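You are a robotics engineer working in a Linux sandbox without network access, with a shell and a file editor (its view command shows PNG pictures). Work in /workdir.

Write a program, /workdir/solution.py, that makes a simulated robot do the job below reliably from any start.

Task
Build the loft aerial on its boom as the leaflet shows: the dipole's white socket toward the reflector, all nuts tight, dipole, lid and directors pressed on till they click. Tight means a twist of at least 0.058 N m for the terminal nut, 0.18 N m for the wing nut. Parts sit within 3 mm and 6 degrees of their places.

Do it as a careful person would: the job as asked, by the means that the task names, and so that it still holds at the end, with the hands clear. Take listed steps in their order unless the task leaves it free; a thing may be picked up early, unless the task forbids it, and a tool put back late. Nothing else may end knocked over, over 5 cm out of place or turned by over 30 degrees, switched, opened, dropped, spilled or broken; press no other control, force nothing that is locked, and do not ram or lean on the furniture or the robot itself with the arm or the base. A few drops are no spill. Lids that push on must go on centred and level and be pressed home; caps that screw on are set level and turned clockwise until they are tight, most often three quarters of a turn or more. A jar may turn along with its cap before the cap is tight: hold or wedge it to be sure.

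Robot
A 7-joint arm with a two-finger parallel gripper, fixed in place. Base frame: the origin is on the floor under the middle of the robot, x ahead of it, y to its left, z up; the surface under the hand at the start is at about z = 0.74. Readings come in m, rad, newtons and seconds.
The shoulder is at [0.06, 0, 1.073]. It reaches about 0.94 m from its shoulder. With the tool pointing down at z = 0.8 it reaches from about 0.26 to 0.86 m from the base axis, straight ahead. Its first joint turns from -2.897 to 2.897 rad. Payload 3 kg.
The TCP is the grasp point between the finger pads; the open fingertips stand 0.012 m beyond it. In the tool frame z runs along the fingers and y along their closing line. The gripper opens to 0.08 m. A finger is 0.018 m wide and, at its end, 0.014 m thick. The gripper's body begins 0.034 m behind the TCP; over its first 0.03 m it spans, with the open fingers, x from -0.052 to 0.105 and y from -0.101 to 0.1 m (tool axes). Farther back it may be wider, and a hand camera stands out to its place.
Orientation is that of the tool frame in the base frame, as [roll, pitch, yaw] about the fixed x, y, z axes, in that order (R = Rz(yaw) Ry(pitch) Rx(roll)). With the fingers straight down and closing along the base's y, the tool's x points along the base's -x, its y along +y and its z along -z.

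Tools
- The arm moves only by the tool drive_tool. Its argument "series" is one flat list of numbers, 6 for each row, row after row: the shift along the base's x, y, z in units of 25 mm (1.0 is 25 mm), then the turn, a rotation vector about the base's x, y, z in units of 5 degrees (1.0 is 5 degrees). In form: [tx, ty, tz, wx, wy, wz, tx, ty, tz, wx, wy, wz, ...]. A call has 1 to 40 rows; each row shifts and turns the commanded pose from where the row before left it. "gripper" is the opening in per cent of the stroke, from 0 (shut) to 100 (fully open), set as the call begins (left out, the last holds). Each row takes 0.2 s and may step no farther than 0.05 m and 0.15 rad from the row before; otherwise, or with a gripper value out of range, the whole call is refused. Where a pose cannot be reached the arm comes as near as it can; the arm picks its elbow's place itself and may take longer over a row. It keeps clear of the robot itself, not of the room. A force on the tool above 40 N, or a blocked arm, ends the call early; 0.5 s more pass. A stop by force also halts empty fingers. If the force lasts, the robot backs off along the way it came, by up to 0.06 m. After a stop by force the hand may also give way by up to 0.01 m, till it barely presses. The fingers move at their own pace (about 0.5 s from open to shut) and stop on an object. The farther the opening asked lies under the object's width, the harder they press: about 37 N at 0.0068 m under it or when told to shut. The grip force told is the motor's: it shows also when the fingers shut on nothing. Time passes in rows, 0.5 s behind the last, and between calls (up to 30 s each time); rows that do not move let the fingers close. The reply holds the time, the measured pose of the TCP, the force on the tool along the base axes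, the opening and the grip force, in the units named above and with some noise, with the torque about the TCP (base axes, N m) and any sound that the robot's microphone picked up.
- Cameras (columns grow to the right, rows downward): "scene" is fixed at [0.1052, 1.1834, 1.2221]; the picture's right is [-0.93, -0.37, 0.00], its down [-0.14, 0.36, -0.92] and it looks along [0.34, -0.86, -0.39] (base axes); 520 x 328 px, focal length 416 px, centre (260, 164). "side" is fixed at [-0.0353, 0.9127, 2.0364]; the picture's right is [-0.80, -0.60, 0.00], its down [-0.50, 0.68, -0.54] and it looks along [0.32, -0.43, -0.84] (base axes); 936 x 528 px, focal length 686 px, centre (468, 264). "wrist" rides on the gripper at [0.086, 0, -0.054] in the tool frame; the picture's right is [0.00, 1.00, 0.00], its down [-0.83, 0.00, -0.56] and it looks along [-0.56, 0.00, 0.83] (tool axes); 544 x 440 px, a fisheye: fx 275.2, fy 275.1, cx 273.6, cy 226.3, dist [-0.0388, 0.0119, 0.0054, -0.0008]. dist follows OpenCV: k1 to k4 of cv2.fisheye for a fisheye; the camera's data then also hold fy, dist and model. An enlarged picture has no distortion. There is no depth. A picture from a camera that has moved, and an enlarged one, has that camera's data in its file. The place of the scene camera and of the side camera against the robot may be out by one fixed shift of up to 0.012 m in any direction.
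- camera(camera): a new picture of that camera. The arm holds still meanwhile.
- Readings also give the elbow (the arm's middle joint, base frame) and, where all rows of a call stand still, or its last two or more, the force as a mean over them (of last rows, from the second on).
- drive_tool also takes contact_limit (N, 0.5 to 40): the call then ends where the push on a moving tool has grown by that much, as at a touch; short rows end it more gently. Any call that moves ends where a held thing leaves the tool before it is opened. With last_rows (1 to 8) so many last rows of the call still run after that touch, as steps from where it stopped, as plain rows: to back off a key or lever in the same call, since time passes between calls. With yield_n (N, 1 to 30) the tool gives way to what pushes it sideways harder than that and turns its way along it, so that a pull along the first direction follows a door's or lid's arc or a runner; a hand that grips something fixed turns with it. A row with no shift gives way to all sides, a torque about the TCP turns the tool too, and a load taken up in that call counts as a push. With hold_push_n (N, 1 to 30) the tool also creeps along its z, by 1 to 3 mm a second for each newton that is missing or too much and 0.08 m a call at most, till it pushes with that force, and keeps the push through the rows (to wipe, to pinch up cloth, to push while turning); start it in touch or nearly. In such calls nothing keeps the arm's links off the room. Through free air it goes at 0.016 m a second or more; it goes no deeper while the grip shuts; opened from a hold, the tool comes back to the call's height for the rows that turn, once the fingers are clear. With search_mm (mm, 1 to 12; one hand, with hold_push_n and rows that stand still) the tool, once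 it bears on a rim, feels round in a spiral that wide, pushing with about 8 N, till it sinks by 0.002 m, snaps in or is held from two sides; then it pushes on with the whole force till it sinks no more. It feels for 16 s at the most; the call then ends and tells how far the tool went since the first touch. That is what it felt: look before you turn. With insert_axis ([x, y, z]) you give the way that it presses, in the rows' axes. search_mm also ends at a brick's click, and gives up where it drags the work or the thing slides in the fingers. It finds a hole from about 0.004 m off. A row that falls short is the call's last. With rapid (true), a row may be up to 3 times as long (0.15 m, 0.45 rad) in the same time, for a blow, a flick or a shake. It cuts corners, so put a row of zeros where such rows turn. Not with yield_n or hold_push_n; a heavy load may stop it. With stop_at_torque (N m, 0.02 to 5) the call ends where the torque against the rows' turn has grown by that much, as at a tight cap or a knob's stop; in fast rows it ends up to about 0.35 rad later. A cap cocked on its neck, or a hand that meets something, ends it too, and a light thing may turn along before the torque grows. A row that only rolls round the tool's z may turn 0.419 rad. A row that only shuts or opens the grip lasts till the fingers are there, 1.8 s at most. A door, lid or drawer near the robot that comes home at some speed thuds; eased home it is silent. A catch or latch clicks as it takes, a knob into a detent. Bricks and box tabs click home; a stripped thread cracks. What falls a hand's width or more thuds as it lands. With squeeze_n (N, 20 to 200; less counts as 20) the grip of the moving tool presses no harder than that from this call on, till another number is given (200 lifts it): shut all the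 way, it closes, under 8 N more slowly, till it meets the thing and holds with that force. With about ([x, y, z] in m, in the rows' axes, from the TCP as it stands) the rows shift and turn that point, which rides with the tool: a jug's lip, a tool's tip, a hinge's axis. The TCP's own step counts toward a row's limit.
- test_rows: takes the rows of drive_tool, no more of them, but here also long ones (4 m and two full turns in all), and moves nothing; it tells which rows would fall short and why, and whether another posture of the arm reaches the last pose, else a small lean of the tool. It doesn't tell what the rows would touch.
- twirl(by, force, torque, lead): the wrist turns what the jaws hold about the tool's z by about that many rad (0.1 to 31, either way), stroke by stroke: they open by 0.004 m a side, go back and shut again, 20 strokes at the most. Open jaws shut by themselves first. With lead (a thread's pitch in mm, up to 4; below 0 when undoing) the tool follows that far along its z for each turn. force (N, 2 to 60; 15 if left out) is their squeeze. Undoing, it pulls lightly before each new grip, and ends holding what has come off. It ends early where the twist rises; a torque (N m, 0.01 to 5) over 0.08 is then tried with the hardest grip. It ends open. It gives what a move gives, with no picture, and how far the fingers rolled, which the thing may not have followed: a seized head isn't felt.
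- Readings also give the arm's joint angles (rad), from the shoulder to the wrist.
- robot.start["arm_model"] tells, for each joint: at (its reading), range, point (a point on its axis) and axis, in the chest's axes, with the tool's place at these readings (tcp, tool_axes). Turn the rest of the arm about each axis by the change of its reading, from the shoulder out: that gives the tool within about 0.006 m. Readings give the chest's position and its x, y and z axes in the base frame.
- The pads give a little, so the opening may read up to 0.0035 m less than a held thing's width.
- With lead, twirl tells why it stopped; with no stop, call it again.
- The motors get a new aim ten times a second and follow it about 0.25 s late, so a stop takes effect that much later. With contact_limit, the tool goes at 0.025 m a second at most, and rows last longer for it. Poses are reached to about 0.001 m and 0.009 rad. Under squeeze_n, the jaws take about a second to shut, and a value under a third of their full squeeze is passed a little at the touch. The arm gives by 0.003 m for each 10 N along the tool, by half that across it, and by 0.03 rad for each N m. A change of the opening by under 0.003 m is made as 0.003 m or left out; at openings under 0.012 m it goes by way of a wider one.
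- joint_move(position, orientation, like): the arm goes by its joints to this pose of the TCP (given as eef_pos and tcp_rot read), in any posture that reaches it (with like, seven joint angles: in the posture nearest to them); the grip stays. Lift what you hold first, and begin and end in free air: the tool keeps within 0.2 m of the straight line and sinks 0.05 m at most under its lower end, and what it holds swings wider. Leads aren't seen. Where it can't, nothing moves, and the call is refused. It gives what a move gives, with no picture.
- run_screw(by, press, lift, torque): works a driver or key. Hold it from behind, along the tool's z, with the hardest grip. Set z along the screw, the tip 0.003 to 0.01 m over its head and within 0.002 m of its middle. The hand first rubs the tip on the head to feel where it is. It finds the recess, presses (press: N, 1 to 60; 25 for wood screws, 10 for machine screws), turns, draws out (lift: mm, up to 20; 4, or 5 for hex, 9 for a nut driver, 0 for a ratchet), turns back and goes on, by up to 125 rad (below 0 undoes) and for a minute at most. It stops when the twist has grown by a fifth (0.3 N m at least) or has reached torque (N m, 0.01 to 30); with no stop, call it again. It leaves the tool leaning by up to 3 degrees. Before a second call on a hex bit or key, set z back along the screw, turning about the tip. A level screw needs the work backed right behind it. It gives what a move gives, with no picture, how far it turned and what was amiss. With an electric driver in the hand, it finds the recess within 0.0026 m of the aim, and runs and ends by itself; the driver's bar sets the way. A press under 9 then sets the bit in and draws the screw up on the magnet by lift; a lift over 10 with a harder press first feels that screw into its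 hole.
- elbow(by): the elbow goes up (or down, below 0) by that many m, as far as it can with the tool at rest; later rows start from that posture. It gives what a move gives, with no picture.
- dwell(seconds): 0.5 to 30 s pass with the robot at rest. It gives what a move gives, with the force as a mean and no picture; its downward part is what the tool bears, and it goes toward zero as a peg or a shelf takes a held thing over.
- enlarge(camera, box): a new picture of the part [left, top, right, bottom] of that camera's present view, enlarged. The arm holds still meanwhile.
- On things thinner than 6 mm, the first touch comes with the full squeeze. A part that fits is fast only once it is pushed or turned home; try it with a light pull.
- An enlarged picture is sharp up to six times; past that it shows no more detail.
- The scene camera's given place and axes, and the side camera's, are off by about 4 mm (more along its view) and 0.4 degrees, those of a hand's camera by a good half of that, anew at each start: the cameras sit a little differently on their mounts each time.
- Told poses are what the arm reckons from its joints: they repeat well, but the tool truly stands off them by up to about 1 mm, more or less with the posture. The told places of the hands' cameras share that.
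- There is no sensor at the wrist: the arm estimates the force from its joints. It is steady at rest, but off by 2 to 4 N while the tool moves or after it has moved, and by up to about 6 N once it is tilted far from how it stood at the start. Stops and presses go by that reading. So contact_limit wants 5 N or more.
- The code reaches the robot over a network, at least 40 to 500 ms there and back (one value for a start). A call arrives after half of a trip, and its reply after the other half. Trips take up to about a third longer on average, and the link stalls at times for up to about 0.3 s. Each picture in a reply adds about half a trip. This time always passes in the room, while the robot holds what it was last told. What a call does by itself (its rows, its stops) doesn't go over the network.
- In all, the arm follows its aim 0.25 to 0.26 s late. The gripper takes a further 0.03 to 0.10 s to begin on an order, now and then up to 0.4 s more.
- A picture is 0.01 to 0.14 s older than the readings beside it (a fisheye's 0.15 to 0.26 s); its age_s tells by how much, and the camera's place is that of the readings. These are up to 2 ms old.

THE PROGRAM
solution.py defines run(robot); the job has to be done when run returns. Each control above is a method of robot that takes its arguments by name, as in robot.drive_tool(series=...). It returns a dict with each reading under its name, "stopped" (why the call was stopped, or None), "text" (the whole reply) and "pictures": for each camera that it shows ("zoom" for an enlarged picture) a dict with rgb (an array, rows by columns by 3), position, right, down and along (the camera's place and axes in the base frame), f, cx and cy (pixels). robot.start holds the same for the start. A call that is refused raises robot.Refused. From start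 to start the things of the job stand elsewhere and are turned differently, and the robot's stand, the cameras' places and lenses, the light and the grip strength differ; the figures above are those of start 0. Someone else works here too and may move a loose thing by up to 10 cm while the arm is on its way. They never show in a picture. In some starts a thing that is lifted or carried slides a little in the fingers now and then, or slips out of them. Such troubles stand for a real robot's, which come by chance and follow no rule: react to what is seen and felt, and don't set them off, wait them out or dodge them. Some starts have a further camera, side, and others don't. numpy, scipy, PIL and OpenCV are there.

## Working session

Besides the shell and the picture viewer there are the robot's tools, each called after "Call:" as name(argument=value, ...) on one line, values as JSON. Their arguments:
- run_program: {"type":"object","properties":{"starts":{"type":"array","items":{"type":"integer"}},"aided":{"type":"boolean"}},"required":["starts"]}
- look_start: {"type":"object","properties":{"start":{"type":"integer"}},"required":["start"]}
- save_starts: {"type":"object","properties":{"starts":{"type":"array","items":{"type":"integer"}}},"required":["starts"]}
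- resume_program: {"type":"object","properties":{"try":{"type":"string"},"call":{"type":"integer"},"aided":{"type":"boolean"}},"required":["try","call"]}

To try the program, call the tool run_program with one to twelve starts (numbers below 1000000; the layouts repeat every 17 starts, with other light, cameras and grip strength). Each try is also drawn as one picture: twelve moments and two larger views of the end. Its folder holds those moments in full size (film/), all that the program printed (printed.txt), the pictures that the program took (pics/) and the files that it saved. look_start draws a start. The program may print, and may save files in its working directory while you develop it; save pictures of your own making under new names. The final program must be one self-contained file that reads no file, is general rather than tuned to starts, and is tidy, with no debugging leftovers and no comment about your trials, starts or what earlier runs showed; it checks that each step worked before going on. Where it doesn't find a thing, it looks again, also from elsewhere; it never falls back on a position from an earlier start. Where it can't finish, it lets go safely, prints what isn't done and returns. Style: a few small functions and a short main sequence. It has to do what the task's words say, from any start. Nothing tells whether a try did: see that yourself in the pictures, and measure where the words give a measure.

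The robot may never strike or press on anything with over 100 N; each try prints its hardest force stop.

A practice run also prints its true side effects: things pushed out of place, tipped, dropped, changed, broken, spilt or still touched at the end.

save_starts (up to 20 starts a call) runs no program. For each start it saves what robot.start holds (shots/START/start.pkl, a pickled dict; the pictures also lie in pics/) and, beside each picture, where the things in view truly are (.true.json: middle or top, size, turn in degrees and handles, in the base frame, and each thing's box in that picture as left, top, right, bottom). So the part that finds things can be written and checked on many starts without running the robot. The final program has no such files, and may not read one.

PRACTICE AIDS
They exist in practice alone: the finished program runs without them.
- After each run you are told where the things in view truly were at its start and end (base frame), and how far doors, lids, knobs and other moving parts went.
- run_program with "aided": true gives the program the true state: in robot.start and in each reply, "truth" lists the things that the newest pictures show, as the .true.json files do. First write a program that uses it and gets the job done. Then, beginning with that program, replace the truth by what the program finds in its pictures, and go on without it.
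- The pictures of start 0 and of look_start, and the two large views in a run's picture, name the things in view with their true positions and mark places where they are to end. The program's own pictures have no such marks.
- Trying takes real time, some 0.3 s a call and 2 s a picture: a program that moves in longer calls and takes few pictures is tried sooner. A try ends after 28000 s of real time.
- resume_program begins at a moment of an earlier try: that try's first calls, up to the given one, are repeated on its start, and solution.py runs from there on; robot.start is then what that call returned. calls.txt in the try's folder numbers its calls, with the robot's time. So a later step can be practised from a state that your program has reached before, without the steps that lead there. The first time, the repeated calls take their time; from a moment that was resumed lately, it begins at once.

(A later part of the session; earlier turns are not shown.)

Call:
run_program(starts=[286,287,288,289,290,291,292,293,294,295,296,297], aided=false)

```text
start 286: the program ran to its end; ended at 1039 s after 525 calls; force stops 0; side effects: none; picture: runs/041_start286/film.png
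truly, at the start (base frame, m): matching board middle [0.236, 0.313, 0.747], turned 111.0 degrees; reflector screen middle [0.097, 0.819, 0.785], turned 140.0 degrees; long director middle [0.541, 0.189, 0.75], turned -170.0 degrees; long director middle [0.737, 0.386, 0.75], turned -82.0 degrees; medium director middle [0.477, 0.088, 0.75], turned 55.0 degrees; medium director middle [0.517, 0.356, 0.75], turned 40.0 degrees; short director middle [0.381, 0.29, 0.75], turned -145.0 degrees; short director middle [0.632, 0.238, 0.75], turned -130.0 degrees; short director middle [0.631, 0.435, 0.75], turned -50.0 degrees; folded dipole middle [0.389, 0.605, 0.758], turned 52.0 degrees; terminal nut middle [0.312, 0.359, 0.747], turned -59.0 degrees; terminal nut middle [0.368, 0.227, 0.747], turned -41.0 degrees; junction lid middle [0.188, 0.438, 0.755], turned -132.0 degrees; wing nut middle [0.296, 0.47, 0.747], turned 89.0 degrees
truly, at the end (base frame, m): matching board middle [0.645, 0.307, 0.747], turned 92.0 degrees; reflector screen middle [0.17, 0.636, 0.825], turned -45.0 degrees; long director middle [0.541, 0.189, 0.75], turned -170.0 degrees; long director middle [0.737, 0.386, 0.75], turned -82.0 degrees; medium director middle [0.477, 0.088, 0.75], turned 55.0 degrees; medium director middle [0.517, 0.356, 0.75], turned 40.0 degrees; short director middle [0.589, 0.194, 0.75], turned -145.0 degrees; short director middle [0.632, 0.238, 0.75], turned -130.0 degrees; short director middle [0.631, 0.435, 0.75], turned -50.0 degrees; folded dipole middle [0.494, 0.522, 0.758], turned 32.0 degrees; terminal nut middle [0.646, 0.109, 0.747], turned -18.0 degrees; terminal nut middle [0.368, 0.227, 0.747], turned -41.0 degrees; junction lid middle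 [0.254, 0.505, 0.755], turned -132.0 degrees; wing nut middle [0.296, 0.47, 0.747], turned 89.0 degrees; aerial leaflet middle [0.543, 0.725, 0.873], turned -41.0 degrees
Starting again: the fingers were stopped short of the wing nut.
Starting again: the hand cannot get at the lid.
Starting again: the hand cannot get at the lid.
Starting again: the hand cannot get at the lid.
Starting again: the hand cannot get at the lid.
Starting again: the hand cannot get at the lid.
Starting again: the hand cannot get at the lid.
Starting again: the hand cannot get at the lid.
Starting again: the hand cannot get at the lid.
Starting again: the hand cannot get at the wing nut.
Starting again: the hand cannot get at the wing nut.
Starting again: the hand cannot get at the wing nut.
Starting again: the hand cannot get at the wing nut.
Starting again: the hand cannot get at the wing nut.
Starting again: the hand cannot get at the wing nut.
Starting again: the hand cannot get at the wing nut.
Starting again: the hand cannot get at the wing nut.
Starting again: the hand cannot get at the wing nut.
Starting again: the hand cannot get at the wing nut.
Starting again: the hand cannot get at the wing nut.
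Starting again: the hand cannot get at the wing nut.
Starting again: the hand cannot get at the wing nut.
Starting again: the hand cannot get at the wing nut.
Starting again: the hand cannot get at the wing nut.
Starting again: the hand cannot get at the wing nut.
Starting again: the hand cannot get at the wing nut.
Starting again: the hand cannot get at the wing nut.
Starting again: the hand cannot get at the wing nut.
Starting again: the hand cannot get at the wing nut.
Stopped: the wing nut could not be mounted. Not mounted: wing nut, dipole, matching board, terminal nut, terminal nut, lid, red director, red director, yellow director, yellow director, blue director, blue director, blue director.

start 287: the program ran to its end; ended at 2598 s after 980 calls; force stops 0; side effects: none; picture: runs/041_start287/film.png
truly, at the start (base frame, m): matching board middle [0.66, 0.248, 0.747], turned -177.0 degrees; reflector screen middle [0.496, 0.706, 0.785], turned -79.0 degrees; long director middle [0.541, -0.131, 0.754], turned -5.0 degrees; long director middle [0.879, -0.109, 0.75], turned -159.0 degrees; medium director middle [0.408, -0.118, 0.75], turned 11.0 degrees; medium director middle [0.749, -0.192, 0.75], turned -147.0 degrees; short director middle [0.481, -0.087, 0.75], turned 175.0 degrees; short director middle [0.734, -0.024, 0.754], turned -1.0 degrees; short director middle [0.645, 0.06, 0.75], turned 127.0 degrees; folded dipole middle [0.667, 0.49, 0.758], turned 147.0 degrees; terminal nut middle [0.492, 0.035, 0.747], turned 96.0 degrees; terminal nut middle [0.598, -0.109, 0.747], turned 160.0 degrees; junction lid middle [0.527, 0.178, 0.755], turned 22.0 degrees; wing nut middle [0.437, 0.398, 0.747], turned -22.0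 degrees
truly, at the end (base frame, m): matching board middle [0.571, 0.386, 0.843], turned -90.0 degrees; reflector screen middle [0.57, 0.478, 0.825], turned -90.0 degrees; long director middle [0.57, 0.275, 0.823], turned -90.0 degrees; long director middle [0.57, 0.325, 0.823], turned 90.0 degrees; medium director middle [0.57, 0.225, 0.823], turned 90.0 degrees; medium director middle [0.57, 0.175, 0.823], turned 90.0 degrees; short director middle [0.57, 0.125, 0.823], turned 90.0 degrees; short director middle [0.57, 0.025, 0.823], turned -90.0 degrees; short director middle [0.57, 0.075, 0.823], turned 90.0 degrees; folded dipole middle [0.57, 0.392, 0.826], turned -90.0 degrees; terminal nut middle [0.589, 0.385, 0.847], turned 2.0 degrees; terminal nut middle [0.551, 0.385, 0.847], turned -133.0 degrees; junction lid middle [0.57, 0.385, 0.847], turned 90.0 degrees; wing nut middle [0.57, 0.465, 0.832], turned -145.0 degrees
Starting again: a move fell short (stopped in row 2: the force on the tool changed by as much as was asked).
Starting again: the reflector is not where it was.
The aerial is built.

start 288: the program ran to its end; ended at 2221 s after 967 calls; force stops 0; side effects: none; picture: runs/041_start288/film.png
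truly, at the start (base frame, m): matching board middle [0.469, 0.365, 0.747], turned 56.0 degrees; reflector screen middle [0.451, 0.73, 0.785], turned 94.0 degrees; long director middle [0.396, -0.098, 0.754], turned -10.0 degrees; long director middle [0.65, -0.082, 0.75], turned -80.0 degrees; medium director middle [0.466, -0.183, 0.75], turned -175.0 degrees; medium director middle [0.489, 0.046, 0.75], turned -174.0 degrees; short director middle [0.354, 0.295, 0.75], turned 109.0 degrees; short director middle [0.57, 0.12, 0.75], turned -7.0 degrees; short director middle [0.285, -0.133, 0.75], turned -96.0 degrees; folded dipole middle [0.469, 0.591, 0.758], turned -85.0 degrees; terminal nut middle [0.276, 0.037, 0.747], turned -79.0 degrees; terminal nut middle [0.368, 0.16, 0.747], turned 170.0 degrees; junction lid middle [0.476, 0.277, 0.755], turned -74.0 degrees; wing nut middle [0.252, 0.385, 0.747], turned 32.0 degrees
truly, at the end (base frame, m): matching board middle [0.42, 0.386, 0.843], turned 90.0 degrees; reflector screen middle [0.42, 0.479, 0.825], turned -90.0 degrees; long director middle [0.42, 0.325, 0.823], turned -90.0 degrees; long director middle [0.42, 0.275, 0.823], turned 90.0 degrees; medium director middle [0.42, 0.175, 0.823], turned 90.0 degrees; medium director middle [0.42, 0.225, 0.823], turned 90.0 degrees; short director middle [0.42, 0.125, 0.823], turned -90.0 degrees; short director middle [0.42, 0.025, 0.823], turned -90.0 degrees; short director middle [0.42, 0.075, 0.823], turned -90.0 degrees; folded dipole middle [0.42, 0.392, 0.826], turned -90.0 degrees; terminal nut middle [0.401, 0.385, 0.847], turned -149.0 degrees; terminal nut middle [0.439, 0.385, 0.847], turned 28.0 degrees; junction lid middle [0.42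, 0.385, 0.847], turned -90.0 degrees; wing nut middle [0.42, 0.465, 0.832], turned -135.0 degrees; aerial leaflet middle [0.734, 0.291, 0.873], turned -93.0 degrees
The aerial is built.

start 289: the program ran to its end; ended at 2591 s after 1074 calls; force stops 0; side effects: none; picture: runs/041_start289/film.png
truly, at the start (base frame, m): matching board middle [0.544, 0.032, 0.747], turned -45.0 degrees; reflector screen middle [0.462, 0.713, 0.785], turned -107.0 degrees; long director middle [0.391, -0.052, 0.75], turned -16.0 degrees; long director middle [0.733, 0.018, 0.75], turned -90.0 degrees; medium director middle [0.249, -0.042, 0.75], turned 173.0 degrees; medium director middle [0.459, -0.124, 0.754], turned 1.0 degrees; short director middle [0.302, -0.142, 0.754], turned -3.0 degrees; short director middle [0.607, -0.085, 0.754], turned -7.0 degrees; short director middle [0.317, 0.117, 0.75], turned 36.0 degrees; folded dipole middle [0.399, 0.481, 0.758], turned -28.0 degrees; terminal nut middle [0.5, 0.134, 0.747], turned 5.0 degrees; terminal nut middle [0.459, 0.262, 0.747], turned 123.0 degrees; junction lid middle [0.312, 0.272, 0.755], turned -29.0 degrees; wing nut middle [0.534, 0.407, 0.747], turned -113.0 degrees
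truly, at the end (base frame, m): matching board middle [0.421, 0.385, 0.843], turned -90.0 degrees; reflector screen middle [0.42, 0.48, 0.825], turned -90.0 degrees; long director middle [0.42, 0.275, 0.823], turned 90.0 degrees; long director middle [0.42, 0.325, 0.823], turned 90.0 degrees; medium director middle [0.42, 0.175, 0.823], turned -90.0 degrees; medium director middle [0.42, 0.225, 0.823], turned -90.0 degrees; short director middle [0.42, 0.125, 0.823], turned -90.0 degrees; short director middle [0.42, 0.075, 0.823], turned 90.0 degrees; short director middle [0.42, 0.025, 0.823], turned 90.0 degrees; folded dipole middle [0.42, 0.392, 0.826], turned -90.0 degrees; terminal nut middle [0.401, 0.385, 0.847], turned 145.0 degrees; terminal nut middle [0.439, 0.385, 0.847], turned -130.0 degrees; junction lid middle [0.42, 0.385, 0.847], turned -90.0 degrees; wing nut middle [0.42, 0.465, 0.832], turned 166.0 degrees; aerial leaflet middle [0.687, 0.34, 0.873], turned -95.0 degrees
Starting again: a move fell short (stopped in row 4: the held thing left the tool).
Starting again: a move fell short (stopped in row 14: the held thing left the tool).
Starting again: the hand cannot get at the red director.
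The aerial is built.

start 290: the program ran to its end; ended at 2278 s after 831 calls; force stops 0; side effects: none; picture: runs/041_start290/film.png
truly, at the start (base frame, m): matching board middle [0.354, 0.51, 0.747], turned -43.0 degrees; reflector screen middle [0.107, 0.833, 0.785], turned 136.0 degrees; long director middle [0.54, 0.386, 0.75], turned 156.0 degrees; long director middle [0.695, 0.307, 0.754], turned 51.0 degrees; medium director middle [0.559, 0.245, 0.75], turned -46.0 degrees; medium director middle [0.702, 0.45, 0.75], turned -142.0 degrees; short director middle [0.468, 0.114, 0.754], turned 60.0 degrees; short director middle [0.63, 0.173, 0.75], turned 62.0 degrees; short director middle [0.296, 0.388, 0.75], turned -90.0 degrees; folded dipole middle [0.166, 0.715, 0.758], turned 126.0 degrees; terminal nut middle [0.378, 0.212, 0.747], turned -96.0 degrees; terminal nut middle [0.289, 0.267, 0.747], turned 10.0 degrees; junction lid middle [0.29, 0.61, 0.755], turned -176.0 degrees; wing nut middle [0.101, 0.451, 0.747], turned 52.0 degrees
truly, at the end (base frame, m): matching board middle [0.236, 0.57, 0.843], turned 135.0 degrees; reflector screen middle [0.171, 0.636, 0.825], turned -45.0 degrees; long director middle [0.279, 0.527, 0.823], turned -45.0 degrees; long director middle [0.315, 0.491, 0.823], turned 135.0 degrees; medium director middle [0.35, 0.456, 0.823], turned -45.0 degrees; medium director middle [0.385, 0.421, 0.823], turned 135.0 degrees; short director middle [0.421, 0.385, 0.823], turned -45.0 degrees; short director middle [0.456, 0.35, 0.823], turned 135.0 degrees; short director middle [0.491, 0.315, 0.823], turned 135.0 degrees; folded dipole middle [0.232, 0.574, 0.826], turned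 -45.0 degrees; junction lid middle [0.237, 0.569, 0.847], turned 135.0 degrees; wing nut middle [0.18, 0.626, 0.832], turned -76.0 degrees; aerial leaflet middle [0.524, 0.722, 0.873], turned -45.0 degrees
The aerial is built.

start 291: the program ran to its end; ended at 2385 s after 1058 calls; force stops 0; side effects: none; picture: runs/041_start291/film.png
truly, at the start (base frame, m): matching board middle [0.417, 0.592, 0.747], turned -107.0 degrees; reflector screen middle [-0.066, 0.815, 0.785], turned 142.0 degrees; long director middle [0.293, 0.369, 0.75], turned -114.0 degrees; long director middle [0.632, 0.354, 0.75], turned 51.0 degrees; medium director middle [0.477, 0.302, 0.75], turned -40.0 degrees; medium director middle [0.633, 0.241, 0.754], turned 48.0 degrees; short director middle [0.534, 0.179, 0.75], turned -124.0 degrees; short director middle [0.645, 0.288, 0.754], turned 45.0 degrees; short director middle [0.781, 0.497, 0.75], turned 86.0 degrees; folded dipole middle [0.149, 0.757, 0.758], turned 138.0 degrees; terminal nut middle [0.404, 0.477, 0.747], turned -133.0 degrees; terminal nut middle [0.455, 0.45, 0.747], turned 93.0 degrees; junction lid middle [0.284, 0.696, 0.755], turned 132.0 degrees; wing nut middle [0.153, 0.41, 0.747], turned 161.0 degrees
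truly, at the end (base frame, m): matching board middle [0.237, 0.568, 0.843], turned -45.0 degrees; reflector screen middle [0.171, 0.635, 0.825], turned -45.0 degrees; long director middle [0.315, 0.491, 0.823], turned -45.0 degrees; long director middle [0.279, 0.527, 0.823], turned -45.0 degrees; medium director middle [0.35, 0.456, 0.823], turned 135.0 degrees; medium director middle [0.385, 0.421, 0.823], turned -45.0 degrees; short director middle [0.456, 0.35, 0.823], turned -45.0 degrees; short director middle [0.491, 0.315, 0.823], turned -45.0 degrees; short director middle [0.421, 0.385, 0.823], turned -45.0 degrees; folded dipole middle [0.232, 0.574, 0.826], turned -45.0 degrees; terminal nut middle [0.25, 0.583, 0.847], turned -171.0 degrees; terminal nut middle [0.223, 0.556, 0.847], turned 169.0 degrees; junction lid middle [0.237, 0.569, 0.847], turned -45.0 degrees; wing nut middle [0.18, 0.626, 0.832], turned 86.0 degrees; aerial leaflet middle [0.54, 0.72, 0.873], turned -34.0 degrees
Starting again: the terminal nut is not where it was.
Starting again: the dipole did not click.
Starting again: the terminal nut did not come up with the hand.
Starting again: a move fell short (stopped in row 1: the held thing left the tool).
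Starting again: the blue director did not come up with the hand.
Starting again: the blue director did not come up with the hand.
The aerial is built.

start 292: the program ran to its end; ended at 2387 s after 956 calls; force stops 0; side effects: none; picture: runs/041_start292/film.png
truly, at the start (base frame, m): matching board middle [0.37, 0.529, 0.747], turned 139.0 degrees; reflector screen middle [0.081, 0.827, 0.785], turned -63.0 degrees; long director middle [0.624, 0.08, 0.75], turned -135.0 degrees; long director middle [0.722, 0.407, 0.75], turned -5.0 degrees; medium director middle [0.454, 0.193, 0.75], turned -41.0 degrees; medium director middle [0.709, 0.246, 0.75], turned -141.0 degrees; short director middle [0.264, 0.304, 0.75], turned -83.0 degrees; short director middle [0.494, 0.408, 0.75], turned -108.0 degrees; short director middle [0.597, -0.012, 0.75], turned -147.0 degrees; folded dipole middle [0.079, 0.606, 0.758], turned -61.0 degrees; terminal nut middle [0.127, 0.458, 0.747], turned -92.0 degrees; terminal nut middle [0.531, 0.053, 0.747], turned 140.0 degrees; junction lid middle [0.214, 0.403, 0.755], turned 146.0 degrees; wing nut middle [0.35, 0.63, 0.747], turned -87.0 degrees
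truly, at the end (base frame, m): matching board middle [0.237, 0.499, 0.843], turned 135.0 degrees; reflector screen middle [0.171, 0.565, 0.825], turned -45.0 degrees; long director middle [0.279, 0.456, 0.823], turned 135.0 degrees; long director middle [0.315, 0.421, 0.823], turned 135.0 degrees; medium director middle [0.35, 0.385, 0.823], turned -45.0 degrees; medium director middle [0.385, 0.35, 0.823], turned -45.0 degrees; short director middle [0.456, 0.279, 0.823], turned 135.0 degrees; short director middle [0.491, 0.244, 0.823], turned -45.0 degrees; short director middle [0.421, 0.315, 0.823], turned -45.0 degrees; folded dipole middle [0.232, 0.503, 0.826], turned -45.0 degrees; terminal nut middle [0.223, 0.485, 0.847], turned 151.0 degrees; terminal nut middle [0.25, 0.512, 0.847], turned 152.0 degrees; junction lid middle [0.237, 0.499, 0.847], turned 134.0 degrees; wing nut middle [0.18, 0.555, 0.832], turned -82.0 degrees; aerial leaflet middle [0.528, 0.653, 0.873], turned -48.0 degrees
Starting again: the matching board is not where it was.
Starting again: there is no clear way for the hand.
The aerial is built.

start 293: the program ran to its end; ended at 2530 s after 921 calls; force stops 0; side effects: none; picture: runs/041_start293/film.png
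truly, at the start (base frame, m): matching board middle [0.407, 0.509, 0.747], turned -69.0 degrees; reflector screen middle [-0.04, 0.802, 0.785], turned 144.0 degrees; long director middle [0.596, 0.267, 0.754], turned 69.0 degrees; long director middle [0.471, 0.131, 0.75], turned -135.0 degrees; medium director middle [0.315, 0.267, 0.75], turned 37.0 degrees; medium director middle [0.567, 0.174, 0.75], turned 50.0 degrees; short director middle [0.43, 0.328, 0.754], turned 77.0 degrees; short director middle [0.677, 0.495, 0.75], turned -153.0 degrees; short director middle [0.351, 0.544, 0.75], turned 132.0 degrees; folded dipole middle [0.267, 0.691, 0.758], turned -125.0 degrees; terminal nut middle [0.202, 0.381, 0.747], turned -176.0 degrees; terminal nut middle [0.251, 0.527, 0.747], turned 94.0 degrees; junction lid middle [0.282, 0.411, 0.755], turned -154.0 degrees; wing nut middle [0.021, 0.587, 0.747], turned -161.0 degrees
truly, at the end (base frame, m): matching board middle [0.201, 0.604, 0.843], turned -47.0 degrees; reflector screen middle [0.135, 0.671, 0.825], turned -45.0 degrees; long director middle [0.244, 0.562, 0.823], turned 135.0 degrees; long director middle [0.279, 0.527, 0.823], turned 135.0 degrees; medium director middle [0.315, 0.491, 0.823], turned 135.0 degrees; medium director middle [0.35, 0.456, 0.823], turned 135.0 degrees; short director middle [0.385, 0.421, 0.823], turned -45.0 degrees; short director middle [0.456, 0.35, 0.823], turned -45.0 degrees; short director middle [0.421, 0.385, 0.823], turned 135.0 degrees; folded dipole middle [0.197, 0.61, 0.826], turned -45.0 degrees; terminal nut middle [0.215, 0.618, 0.847], turned -70.0 degrees; terminal nut middle [0.188, 0.591, 0.847], turned -70.0 degrees; junction lid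 middle [0.202, 0.605, 0.847], turned 135.0 degrees; wing nut middle [0.145, 0.661, 0.832], turned 114.0 degrees
Starting again: the yellow director did not click.
The aerial is built.

start 294: the program ran to its end; ended at 2006 s after 822 calls; force stops 0; side effects: none; picture: runs/041_start294/film.png
truly, at the start (base frame, m): matching board middle [0.33, 0.56, 0.747], turned -15.0 degrees; reflector screen middle [-0.025, 0.671, 0.785], turned 47.0 degrees; long director middle [0.571, 0.116, 0.75], turned 55.0 degrees; long director middle [0.746, 0.324, 0.75], turned 178.0 degrees; medium director middle [0.485, 0.066, 0.754], turned 51.0 degrees; medium director middle [0.621, 0.247, 0.754], turned 29.0 degrees; short director middle [0.468, 0.24, 0.75], turned -44.0 degrees; short director middle [0.622, 0.413, 0.75], turned -26.0 degrees; short director middle [0.367, 0.304, 0.75], turned -74.0 degrees; folded dipole middle [0.173, 0.778, 0.758], turned -61.0 degrees; terminal nut middle [0.258, 0.338, 0.747], turned 103.0 degrees; terminal nut middle [0.372, 0.464, 0.747], turned -131.0 degrees; junction lid middle [0.315, 0.424, 0.755], turned -125.0 degrees; wing nut middle [0.108, 0.539, 0.747], turned 69.0 degrees; aerial leaflet middle [0.505, 0.674, 0.873], turned -45.0 degrees
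truly, at the end (base frame, m): matching board middle [0.236, 0.57, 0.843], turned -45.0 degrees; reflector screen middle [0.17, 0.635, 0.825], turned -45.0 degrees; long director middle [0.279, 0.527, 0.823], turned -45.0 degrees; long director middle [0.314, 0.492, 0.823], turned -45.0 degrees; medium director middle [0.385, 0.421, 0.823], turned 135.0 degrees; medium director middle [0.35, 0.456, 0.823], turned -45.0 degrees; short director middle [0.421, 0.386, 0.823], turned -45.0 degrees; short director middle [0.491, 0.315, 0.823], turned 135.0 degrees; short director middle [0.456, 0.35, 0.823], turned 135.0 degrees; folded dipole middle [0.232, 0.574, 0.826], turned -45.0 degrees; terminal nut middle [0.25, 0.583, 0.847], turned 165.0 degrees; terminal nut middle [0.223, 0.556, 0.847], turned 155.0 degrees; junction lid middle [0.237, 0.569, 0.847], turned -45.0 degrees; wing nut middle [0.18, 0.626, 0.832], turned 85.0 degrees; aerial leaflet middle [0.505, 0.674, 0.873], turned -45.0 degrees
truly, parts that move: spares box inner wall turns from 90 (shut) to 0 (open) degrees: 0 at the start, 0 to 0 on the way, 0 at the end
The aerial is built.

start 295: the program ran to its end; ended at 2269 s after 960 calls; force stops 0; side effects: none; picture: runs/041_start295/film.png
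truly, at the start (base frame, m): matching board middle [0.415, 0.031, 0.747], turned -98.0 degrees; reflector screen middle [0.648, 0.531, 0.785], turned -98.0 degrees; long director middle [0.649, 0.047, 0.75], turned 31.0 degrees; long director middle [0.628, -0.316, 0.75], turned 1.0 degrees; medium director middle [0.4, -0.368, 0.75], turned 178.0 degrees; medium director middle [0.516, -0.321, 0.75], turned -3.0 degrees; short director middle [0.459, -0.331, 0.754], turned -2.0 degrees; short director middle [0.784, -0.221, 0.75], turned -124.0 degrees; short director middle [0.407, -0.175, 0.75], turned 176.0 degrees; folded dipole middle [0.644, 0.267, 0.758], turned 27.0 degrees; terminal nut middle [0.48, -0.124, 0.747], turned 121.0 degrees; terminal nut middle [0.651, -0.127, 0.747], turned -93.0 degrees; junction lid middle [0.429, 0.131, 0.755], turned 138.0 degrees; wing nut middle [0.474, 0.382, 0.747], turned 58.0 degrees
truly, at the end (base frame, m): matching board middle [0.571, 0.184, 0.843], turned -90.0 degrees; reflector screen middle [0.57, 0.278, 0.825], turned -90.0 degrees; long director middle [0.57, 0.125, 0.823], turned 90.0 degrees; long director middle [0.57, 0.075, 0.823], turned 90.0 degrees; medium director middle [0.57, -0.025, 0.823], turned 90.0 degrees; medium director middle [0.57, 0.025, 0.823], turned 90.0 degrees; short director middle [0.57, -0.075, 0.823], turned -90.0 degrees; short director middle [0.57, -0.175, 0.823], turned -90.0 degrees; short director middle [0.57, -0.125, 0.823], turned 90.0 degrees; folded dipole middle [0.57, 0.192, 0.826], turned -90.0 degrees; terminal nut middle [0.589, 0.185, 0.847], turned -113.0 degrees; terminal nut middle [0.551, 0.185, 0.847], turned 141.0 degrees; junction lid middle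 [0.57, 0.185, 0.847], turned 90.0 degrees; wing nut middle [0.57, 0.265, 0.832], turned -108.0 degrees
Starting again: the reflector is not where it was.
Starting again: there is no clear way for the hand.
Starting again: there is no clear way for the hand.
The aerial is built.

start 296: the program ran to its end; ended at 2314 s after 999 calls; force stops 0; side effects: none; picture: runs/041_start296/film.png
truly, at the start (base frame, m): matching board middle [0.442, 0.209, 0.747], turned -156.0 degrees; reflector screen middle [0.271, 0.706, 0.785], turned -21.0 degrees; long director middle [0.556, 0.014, 0.75], turned -140.0 degrees; long director middle [0.664, 0.223, 0.75], turned -131.0 degrees; medium director middle [0.593, -0.105, 0.75], turned 41.0 degrees; medium director middle [0.755, 0.003, 0.75], turned 33.0 degrees; short director middle [0.71, -0.054, 0.75], turned -144.0 degrees; short director middle [0.813, 0.034, 0.75], turned 46.0 degrees; short director middle [0.541, 0.174, 0.75], turned -39.0 degrees; folded dipole middle [0.268, 0.481, 0.758], turned 130.0 degrees; terminal nut middle [0.821, 0.157, 0.747], turned 109.0 degrees; terminal nut middle [0.581, 0.316, 0.747], turned -81.0 degrees; junction lid middle [0.463, 0.325, 0.755], turned -85.0 degrees; wing nut middle [0.449, 0.041, 0.747], turned 159.0 degrees
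truly, at the end (base frame, m): matching board middle [0.378, 0.357, 0.843], turned 135.0 degrees; reflector screen middle [0.312, 0.423, 0.825], turned -45.0 degrees; long director middle [0.421, 0.315, 0.823], turned -45.0 degrees; long director middle [0.456, 0.279, 0.823], turned -45.0 degrees; medium director middle [0.527, 0.209, 0.823], turned 135.0 degrees; medium director middle [0.491, 0.244, 0.823], turned 135.0 degrees; short director middle [0.598, 0.138, 0.823], turned 135.0 degrees; short director middle [0.633, 0.103, 0.823], turned 135.0 degrees; short director middle [0.562, 0.173, 0.823], turned -45.0 degrees; folded dipole middle [0.373, 0.362, 0.826], turned -45.0 degrees; terminal nut middle [0.392, 0.371, 0.847], turned -48.0 degrees; junction lid middle [0.378, 0.357, 0.847], turned 136.0 degrees; wing nut middle [0.322, 0.414, 0.832], turned -92.0 degrees; aerial leaflet middle [0.711, 0.422, 0.873], turned -45.0 degrees
Starting again: the matching board is not where it was.
Starting again: the matching board has left the fingers.
Starting again: the yellow director did not come up with the hand.
The aerial is built.

start 297: the program ran to its end; ended at 2988 s after 1383 calls; force stops 0; side effects: none; picture: runs/041_start297/film.png
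truly, at the start (base frame, m): matching board middle [0.323, 0.602, 0.747], turned 74.0 degrees; reflector screen middle [-0.023, 0.831, 0.785], turned 154.0 degrees; long director middle [0.614, 0.141, 0.75], turned 165.0 degrees; long director middle [0.824, 0.354, 0.75], turned 115.0 degrees; medium director middle [0.456, 0.088, 0.75], turned 54.0 degrees; medium director middle [0.256, 0.446, 0.75], turned 9.0 degrees; short director middle [0.514, 0.221, 0.75], turned 139.0 degrees; short director middle [0.554, 0.384, 0.75], turned 151.0 degrees; short director middle [0.36, 0.283, 0.75], turned -155.0 degrees; folded dipole middle [0.051, 0.724, 0.758], turned 141.0 degrees; terminal nut middle [0.084, 0.506, 0.747], turned -14.0 degrees; terminal nut middle [0.488, 0.264, 0.747], turned 113.0 degrees; junction lid middle [0.214, 0.713, 0.755], turned 43.0 degrees; wing nut middle [0.093, 0.583, 0.747], turned -84.0 degrees
truly, at the end (base frame, m): matching board middle [0.705, 0.167, 0.747], turned 34.0 degrees; reflector screen middle [0.17, 0.636, 0.825], turned -45.0 degrees; long director middle [0.614, 0.141, 0.75], turned 165.0 degrees; long director middle [0.824, 0.354, 0.75], turned 115.0 degrees; medium director middle [0.456, 0.088, 0.75], turned 54.0 degrees; medium director middle [0.675, 0.253, 0.75], turned 89.0 degrees; short director middle [0.514, 0.221, 0.75], turned 139.0 degrees; short director middle [0.554, 0.384, 0.75], turned 151.0 degrees; short director middle [0.36, 0.283, 0.75], turned -155.0 degrees; folded dipole middle [-0.002, 0.73, 0.758], turned 162.0 degrees; terminal nut middle [0.632, 0.292, 0.749], turned -121.0 degrees; terminal nut middle [0.561, 0.194, 0.747], turned 133.0 degrees; junction lid middle [0.492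, 0.492, 0.755], turned 43.0 degrees; wing nut middle [0.147, 0.592, 0.749], turned -139.0 degrees
Starting again: the reflector is not where it was.
Starting again: the wing nut did not come tight.
Starting again: the hand cannot get at the wing nut.
Starting again: the hand cannot get at the wing nut.
Starting again: the hand cannot get at the wing nut.
Starting again: the hand cannot get at the wing nut.
Starting again: the hand cannot get at the wing nut.
Starting again: the hand cannot get at the wing nut.
Starting again: the hand cannot get at the wing nut.
Starting again: the hand cannot get at the wing nut.
Starting again: the hand cannot get at the wing nut.
Starting again: the hand cannot get at the wing nut.
Starting again: the hand cannot get at the wing nut.
Starting again: the hand cannot get at the wing nut.
Starting again: the hand cannot get at the wing nut.
Starting again: the hand cannot get at the wing nut.
Starting again: the hand cannot get at the wing nut.
Starting again: the hand cannot get at the wing nut.
Starting again: the hand cannot get at the wing nut.
Starting again: the hand cannot get at the wing nut.
Stopped: the wing nut could not be mounted. Not mounted: wing nut, dipole, matching board, terminal nut, terminal nut, lid, red director, red director, yellow director, yellow director, blue director, blue director, blue director.
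```

View /workdir/runs/041_start286/film.png

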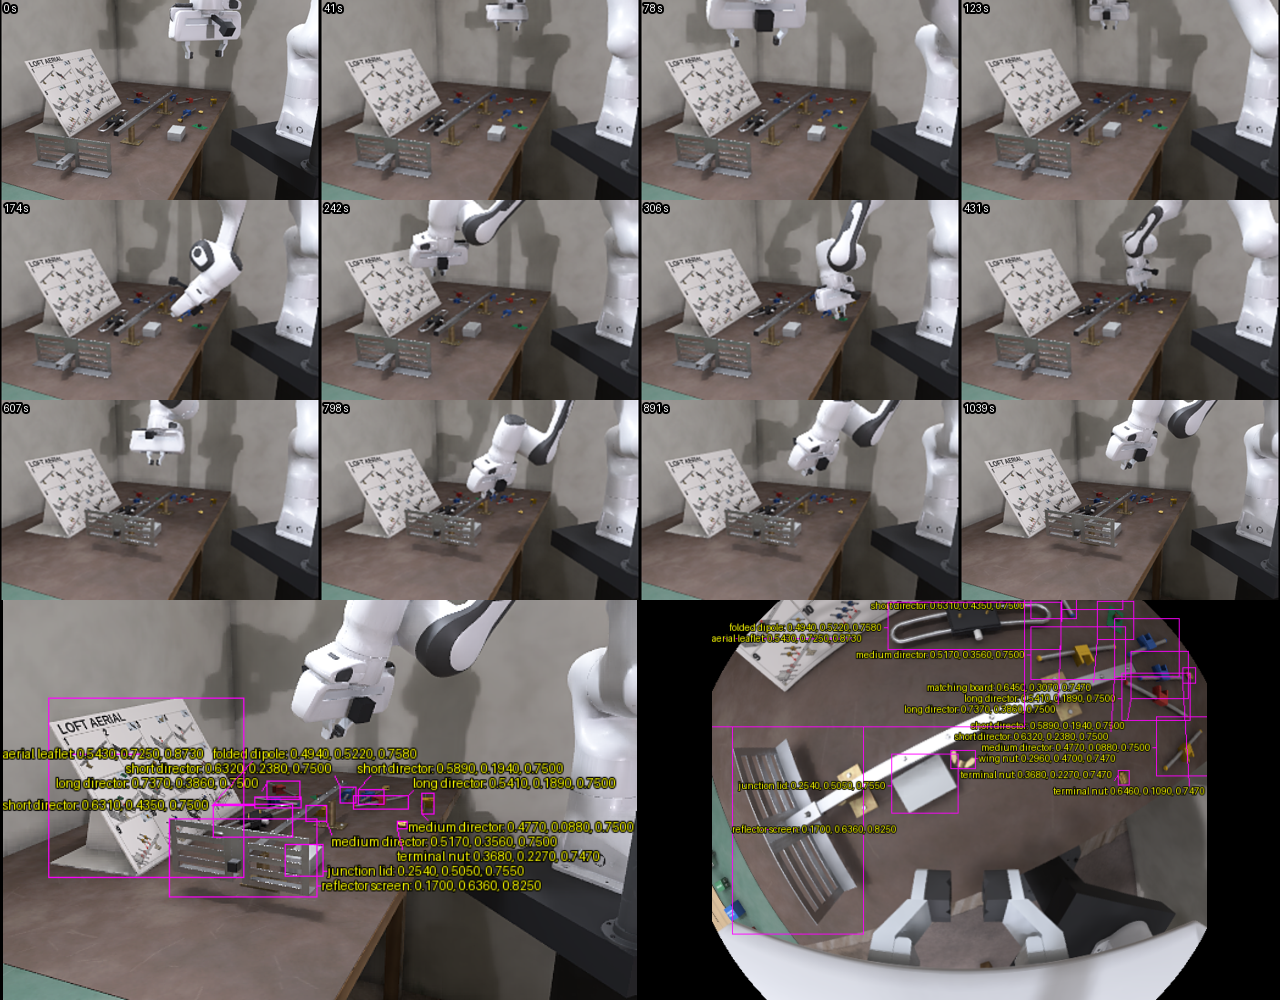

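```bash
cd /workdir; ls runs/041_start297 runs/041_start297/pics | head -30; ls runs/041_start297/pics | wc -l; grep -n "" runs/041_start297/calls.txt | sed -n '1,3p'; awk '{print $3}' runs/041_start297/calls.txt | sort | uniq -c
```

```text
runs/041_start297:
calls.txt
film
film.png
pics
printed.txt
solution.py

runs/041_start297/pics:
000_scene.json
000_scene.png
000_side.json
000_side.png
000_wrist.json
000_wrist.png
002_zoom.json
002_zoom.png
005_zoom.json
005_zoom.png
007_zoom.json
007_zoom.png
010_zoom.json
010_zoom.png
012_zoom.json
012_zoom.png
015_zoom.json
015_zoom.png
017_zoom.json
017_zoom.png
018_zoom.json
698
1:1 2.9 s joint_move
2:2 3.3 s enlarge
3:3 8.6 s joint_move
   1382 s
```

```bash
cd /workdir && sed -n '330,470p' runs/041_start297/calls.txt | awk '{printf "%s %s %s | ", $1,$2,substr($4,1,5)}' | fold -w 200; echo; awk 'NR>470 && NR<700' runs/041_start297/calls.txt | grep enlarge | awk '{printf "%s:%s ", $1,$2}' | fold -w 200; ls runs/041_start297/film
```

```text
330 763.8 drive | 331 765.3 drive | 332 774.0 drive | 333 774.8 drive | 334 778.0 drive | 335 779.5 drive | 336 788.2 drive | 337 789.0 drive | 338 792.3 drive | 339 793.9 drive | 340 802.5 drive | 34
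1 803.4 drive | 342 806.6 drive | 343 808.1 drive | 344 817.1 drive | 345 818.0 drive | 346 821.2 drive | 347 822.7 drive | 348 831.4 drive | 349 832.2 drive | 350 835.4 drive | 351 837.0 drive | 352 
845.6 drive | 353 846.4 drive | 354 849.7 drive | 355 851.2 drive | 356 859.9 drive | 357 860.8 drive | 358 863.0 drive | 359 865.9 drive | 360 867.5 joint | 361 869.0 joint | 362 869.8 drive | 363 87
0.3 enlar | 364 876.4 drive | 365 877.2 drive | 366 877.6 enlar | 367 886.8 drive | 368 887.6 drive | 369 888.0 enlar | 370 893.4 drive | 371 894.3 drive | 372 894.7 enlar | 373 902.2 drive | 374 903.
8 joint | 375 904.6 drive | 376 905.0 enlar | 377 908.6 drive | 378 909.4 drive | 379 909.8 enlar | 380 914.2 drive | 381 915.5 joint | 382 916.3 drive | 383 916.7 enlar | 384 920.9 drive | 385 921.7 
drive | 386 922.1 enlar | 387 928.1 drive | 388 929.3 joint | 389 930.1 drive | 390 930.6 enlar | 391 935.9 drive | 392 936.7 drive | 393 937.2 enlar | 394 944.7 drive | 395 945.5 drive | 396 945.9 en
lar | 397 949.0 drive | 398 949.8 drive | 399 950.2 enlar | 400 954.4 drive | 401 955.3 drive | 402 955.7 enlar | 403 958.5 drive | 404 959.4 drive | 405 959.8 enlar | 406 966.2 drive | 407 967.1 driv
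e | 408 967.5 enlar | 409 970.5 drive | 410 971.4 drive | 411 971.8 enlar | 412 975.9 drive | 413 976.7 drive | 414 977.1 enlar | 415 980.0 drive | 416 980.8 drive | 417 981.2 enlar | 418 988.6 drive 
| 419 989.5 drive | 420 989.9 enlar | 421 992.4 drive | 422 993.2 drive | 423 993.7 enlar | 424 999.5 drive | 425 1000.4 drive | 426 1000.8 enlar | 427 1005.2 drive | 428 1006.0 drive | 429 1006.5 enl
ar | 430 1016.3 drive | 431 1017.2 drive | 432 1017.6 enlar | 433 1020.3 drive | 434 1021.5 joint | 435 1022.4 drive | 436 1022.8 enlar | 437 1032.1 drive | 438 1032.9 drive | 439 1033.4 enlar | 440 1
042.1 drive | 441 1043.0 drive | 442 1043.4 enlar | 443 1055.5 drive | 444 1057.1 drive | 445 1057.5 enlar | 446 1063.7 drive | 447 1064.5 drive | 448 1065.0 enlar | 449 1070.5 drive | 450 1071.3 driv
e | 451 1071.8 enlar | 452 1074.8 drive | 453 1075.6 drive | 454 1076.0 enlar | 455 1079.7 drive | 456 1080.5 drive | 457 1080.9 enlar | 458 1085.0 drive | 459 1085.8 drive | 460 1086.2 enlar | 461 10
95.7 drive | 462 1096.5 drive | 463 1097.0 enlar | 464 1099.9 drive | 465 1105.2 drive | 466 1106.5 joint | 467 1107.4 drive | 468 1107.8 enlar | 469 1110.2 drive | 470 1111.0 drive | 
482:1128.6 485:1134.8 488:1141.8 491:1146.1 494:1151.0 497:1156.3 501:1169.2 505:1175.4 509:1183.7 512:1193.2 516:1203.1 519:1207.4 523:1213.3 526:1218.7 529:1226.7 532:1235.2 535:1242.1 538:1246.3 54
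1:1251.2 544:1256.7 548:1268.2 552:1274.1 555:1281.3 559:1294.6 563:1304.4 566:1308.7 570:1314.6 573:1319.9 576:1325.7 579:1334.1 582:1340.7 585:1344.9 588:1350.0 591:1355.3 595:1366.7 599:1372.9 603:
1381.4 606:1391.8 610:1401.8 613:1406.0 617:1411.6 620:1417.0 624:1425.8 627:1435.4 630:1441.9 633:1446.3 636:1452.1 639:1457.5 643:1468.6 646:1473.5 649:1480.6 652:1492.9 656:1502.8 659:1508.4 663:15
14.3 666:1519.4 669:1525.2 672:1533.5 675:1540.3 678:1544.6 681:1549.4 684:1554.7 688:1566.8 692:1573.0 695:1580.3 699:1598.4 00_0s.png
01_63s.png
02_126s.png
03_280s.png
04_451s.png
05_702s.png
06_977s.png
07_1217s.png
08_1512s.png
09_2074s.png
10_2555s.png
11_2988s.png
```

View /workdir/runs/041_start297/film.png

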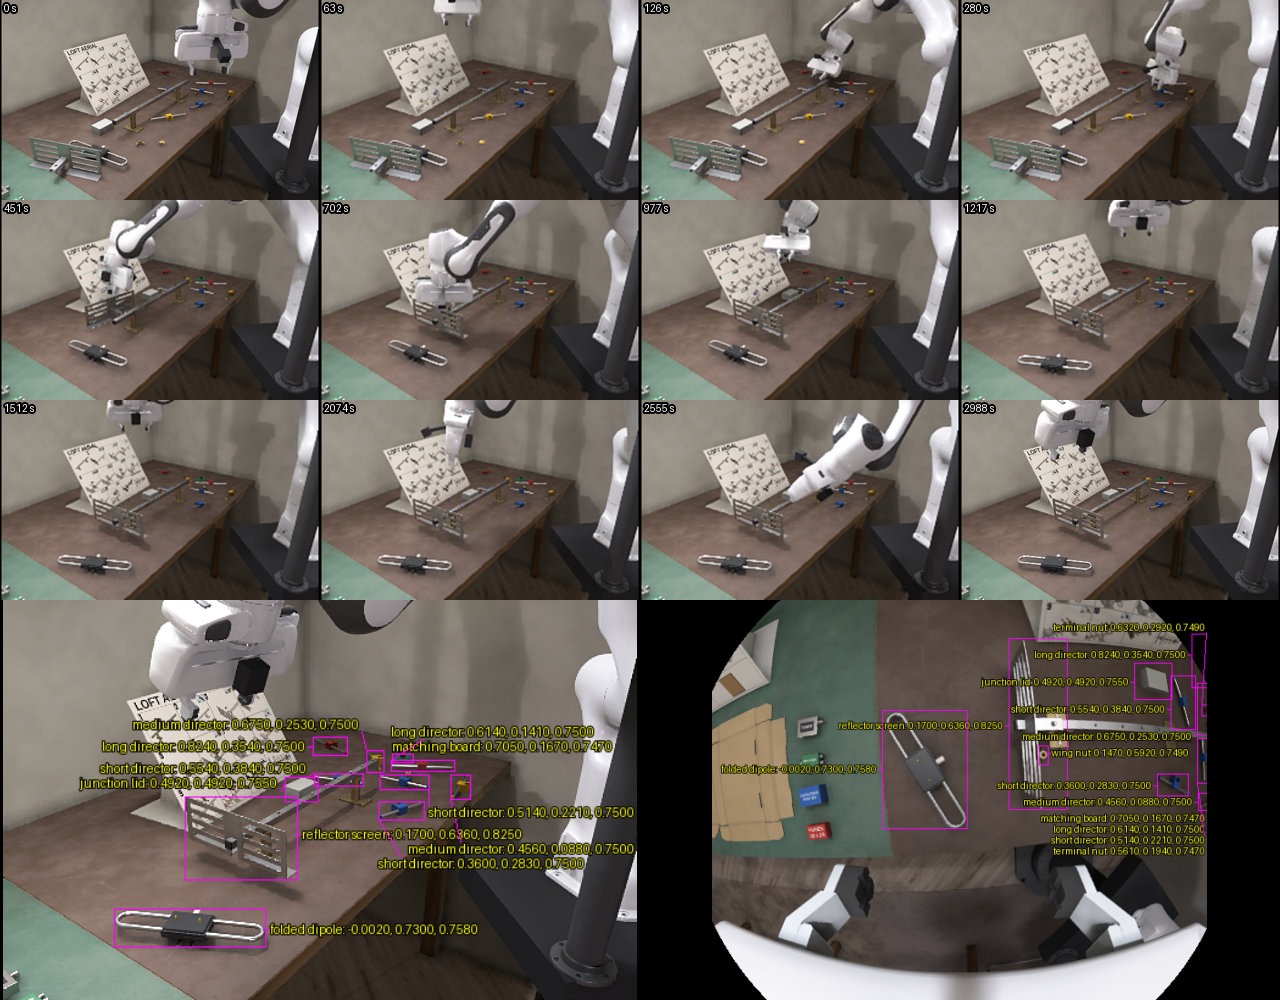

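```bash
cd /workdir && sed -n '215,275p' runs/041_start297/calls.txt | awk '{printf "%s %s %s | ", $1,$2,substr($4,1,5)}' | fold -w 200; echo; grep -A22 -E "^MOUNT wing" runs/040_start280/log.txt | cut -c1-260; cat dev/mont.py
```

```text
215 467.6 drive | 216 468.4 drive | 217 468.8 enlar | 218 473.5 drive | 219 474.4 drive | 220 474.8 enlar | 221 477.5 drive | 222 482.0 drive | 223 482.8 drive | 224 483.2 enlar | 225 485.4 drive | 22
6 486.3 drive | 227 487.1 drive | 228 487.9 drive | 229 489.6 drive | 230 491.9 drive | 231 492.7 drive | 232 497.4 drive | 233 498.8 joint | 234 502.0 drive | 235 502.4 enlar | 236 504.2 drive | 237 
505.0 drive | 238 505.9 drive | 239 506.7 drive | 240 507.9 drive | 241 509.1 drive | 242 515.4 drive | 243 516.5 drive | 244 517.6 drive | 245 521.9 drive | 246 523.1 drive | 247 529.7 drive | 248 53
0.9 drive | 249 542.2 drive | 250 543.4 drive | 251 545.1 drive | 252 547.5 drive | 253 547.9 enlar | 254 559.2 drive | 255 561.6 drive | 256 563.3 joint | 257 564.3 drive | 258 564.7 enlar | 259 568.
2 drive | 260 574.6 drive | 261 575.8 joint | 262 576.7 drive | 263 577.1 enlar | 264 579.3 drive | 265 580.2 drive | 266 581.8 drive | 267 584.1 drive | 268 585.0 drive | 269 589.7 drive | 270 590.6 
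drive | 271 591.0 enlar | 272 592.6 drive | 273 593.4 drive | 274 594.3 drive | 275 595.1 drive | 
MOUNT wing nut hold 0 margin 0.007 q7 -0.9702
   > 634.2 drive_tool {'series': 4, 'gripper': 32.75} p [0.6885, 0.3601, 0.8428] F [0.2, 0.2, 0.1] Tz 0.02 w 0.0266 0.0  
   > 642.9 drive_tool {'series': 40} p [0.633, 0.4041, 0.8199] F [0.7, -0.5, -0.2] Tz -0.03 w 0.0266 0.0  
   > 644.1 joint_move {} p [0.6333, 0.4043, 0.8207] F [0.3, -0.7, -0.3] Tz -0.01 w 0.0266 0.1  
   > 644.9 drive_tool {'series': 1} p [0.6329, 0.4043, 0.7919] F [1.0, 0.0, -0.1] Tz 0.02 w 0.0266 0.0  
standoff 49 0.8438 [-0.2703, -0.5342, 0.0] 0.0698 [true d [-0.3, -0.3, 0.4] tilt 0 yaw -147.0 vs 33.4]
   > 647.5 drive_tool {'series': 2, 'contact_limit': 8} p [0.6327, 0.4036, 0.7561] F [0.5, -1.7, 0.8] Tz -0.03 w 0.0266 0.1  
   > 648.3 drive_tool {'series': 1, 'contact_limit': 8} p [0.6327, 0.4035, 0.7561] F [0.4, -1.6, 0.7] Tz -0.03 w 0.0266 0.1  
   > 649.9 drive_tool {'series': 4, 'gripper': 0.0, 'squeeze_n': 60} p [0.6326, 0.4035, 0.7561] F [0.4, -1.6, 0.7] Tz -0.02 w 0.0129 25.2  
gripped 12.9 13.8 [-0.1234, -0.1908, 0.1729]
   > 652.1 drive_tool {'series': 6, 'contact_limit': 12} p [0.6325, 0.4033, 0.7905] F [0.3, -1.8, -0.6] Tz 0.02 w 0.0129 25.3  
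   > 652.9 drive_tool {'series': 1} p [0.6325, 0.4034, 0.7906] F [0.3, -1.8, -0.5] Tz 0.02 w 0.0129 24.9  
   > 657.4 drive_tool {'series': 18} p [0.1785, 0.6249, 0.8705] F [1.1, -1.3, -0.6] Tz -0.01 w 0.0129 25.2  
   > 658.3 drive_tool {'series': 1, 'contact_limit': 15} p [0.1794, 0.6248, 0.8634] F [0.7, -0.3, 0.6] Tz 0.05 w 0.0129 25.0  
in hand 50 wing nut 0.6311 [-1.0298, 0.0423, -1.2198] [0.0097, -0.0982, -0.0254] [true d [-2.8, -0.1, 1.1] tilt 0 yaw 135.0 vs -45.1] 
seat 0.8095 [0.0423, 0.5423, -0.9573]
   > 660.2 drive_tool {'series': 2, 'contact_limit': 8} p [0.1795, 0.6236, 0.8496] F [0.3, -1.0, 0.0] Tz 0.07 w 0.0129 25.4  
   > 661.0 drive_tool {'series': 1, 'contact_limit': 8} p [0.1795, 0.6236, 0.8497] F [0.3, -0.9, -0.1] Tz 0.07 w 0.0129 25.0  
   > 661.8 drive_tool {'series': 1, 'contact_limit': 8} p [0.1795, 0.6236, 0.8497] F [0.3, -1.0, -0.2] Tz 0.08 w 0.0129 25.2  
   > 662.6 drive_tool {'series': 1, 'contact_limit': 8} p [0.1794, 0.6244, 0.8496] F [0.4, -1.2, -0.2] Tz 0.02 w 0.0129 24.9  
   > 668.2 drive_tool {'series': 5, 'hold_push_n': 6, 'search_mm': 3} p [0.1788, 0.6266, 0.845] F [0.0, -2.0, -0.5] Tz -0.09 w 0.0122 24.6 stopped in row 5: it sank and bears again, or is held from two sides; the commanded pose is now the measured one ['the to
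   where [-2.4785, 1.3101, 8.1185]
   > 671.4 drive_tool {'series': 13, 'hold_push_n': 4} p [0.1802, 0.626, 0.8447] F [0.6, -5.0, 3.8] Tz 0.03 w 0.0122 25.7  
import sys,pickle,cv2,numpy as np
def mont(ims,cols,size=None,out='tmp/m.png',tags=None):
    size=size or 544
    res=[]
    for i,im in enumerate(ims):
        h,w=im.shape[:2]; k=size/max(h,w)
        im=cv2.resize(im,(int(w*k),int(h*k)),interpolation=cv2.INTER_AREA)
        c=np.zeros((size,size,3),np.uint8); c[:im.shape[0],:im.shape[1]]=im
        if tags: cv2.putText(c,str(tags[i]),(4,16),0,0.5,(255,255,0),1)
        res.append(c)
    while len(res)%cols: res.append(res[0]*0)
    cv2.imwrite('/workdir/'+out,np.vstack([np.hstack(res[j:j+cols]) for j in range(0,len(res),cols)])[...,::-1])
if __name__=='__main__':
    S=pickle.load(open(sys.argv[1]+'/shots.pkl','rb'))
    idx=eval(sys.argv[2]) if len(sys.argv)>2 else range(len(S))
    cols=int(sys.argv[3]) if len(sys.argv)>3 else 3
    size=int(sys.argv[4]) if len(sys.argv)>4 else 544
    mont([S[i]['pic']['rgb'] for i in idx],cols,size,tags=[f"{i} {S[i]['tag']}" for i in idx])
```

```bash
cd /workdir && sed -n '270,292p' runs/041_start297/calls.txt | awk '{printf "%s %s %s | ", $1,$2,substr($4,1,5)}' | fold -w 200; echo; cp solution.py tmp/final_041.py; cat > solution.py <<'EOF'
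import cv2
def run(robot):
    print(robot.start['text'])
    r = robot.enlarge(camera='wrist', box=[200, 220, 350, 370])
    print([(t['name'], t['centre'], t['tilt'], t['yaw']) for t in r['truth'] if 'wing' in t['name'] or 'refl' in t['name']])
    r = robot.enlarge(camera='scene', box=[160, 160, 260, 230])
    print([(t['name'], t['centre'], t['tilt'], t['yaw']) for t in r['truth'] if 'wing' in t['name'] or 'refl' in t['name']])
EOF
```

```text
270 590.6 drive | 271 591.0 enlar | 272 592.6 drive | 273 593.4 drive | 274 594.3 drive | 275 595.1 drive | 276 601.3 drive | 277 604.5 drive | 278 607.0 drive | 279 610.0 drive | 280 611.6 drive | 28
1 618.8 drive | 282 622.0 drive | 283 623.8 drive | 284 625.4 drive | 285 627.2 drive | 286 628.8 drive | 287 630.4 drive | 288 631.8 drive | 289 633.6 drive | 290 635.8 drive | 291 637.6 drive | 292 
639.2 drive | 
```

View /workdir/runs/041_start297/pics/271_zoom.png

```text
The path /workdir/runs/041_start297/pics/271_zoom.png does not exist. Please provide a valid path.
```

```bash
cd /workdir && ls runs/041_start297/pics | grep png | tr '\n' ' ' | cut -c1-900; python3 - <<'EOF'
L=[l.split() for l in open('/workdir/runs/041_start297/calls.txt')]
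E=[l[0] for l in L if l[-1]=='enlarge']
print(); print(E.index('271'),E[:60])
EOF
```

```text
000_scene.png 000_side.png 000_wrist.png 002_zoom.png 005_zoom.png 007_zoom.png 010_zoom.png 012_zoom.png 015_zoom.png 017_zoom.png 018_zoom.png 020_zoom.png 024_zoom.png 029_zoom.png 033_zoom.png 037_zoom.png 041_zoom.png 046_zoom.png 050_zoom.png 056_zoom.png 079_zoom.png 083_zoom.png 090_zoom.png 1001_zoom.png 1005_zoom.png 1008_zoom.png 1012_zoom.png 1015_zoom.png 1018_zoom.png 1021_zoom.png 1024_zoom.png 1027_zoom.png 1030_zoom.png 1033_zoom.png 1037_zoom.png 1042_zoom.png 1046_zoom.png 1049_zoom.png 1053_zoom.png 1056_zoom.png 1060_zoom.png 1063_zoom.png 1067_zoom.png 1070_zoom.png 1073_zoom.png 1076_zoom.png 1079_zoom.png 1082_zoom.png 1086_zoom.png 1089_zoom.png 1092_zoom.png 1095_zoom.png 1100_zoom.png 1103_zoom.png 1107_zoom.png 1110_zoom.png 1113_zoom.png 1116_zoom.png 1119_zoom.png 111_zoom.png 1122_zoom.png 1125_zoom.png 1128_zoom.png 1132_zoom.png 1136_zoom.png 1140_zoom.pn

44 ['2', '4', '6', '8', '10', '12', '14', '15', '16', '19', '23', '26', '29', '32', '36', '39', '43', '61', '64', '70', '88', '92', '96', '112', '115', '119', '136', '140', '146', '163', '166', '170', '187', '191', '195', '209', '213', '217', '220', '224', '235', '253', '258', '263', '271', '363', '366', '369', '372', '376', '379', '383', '386', '390', '393', '396', '399', '402', '405', '408']
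```

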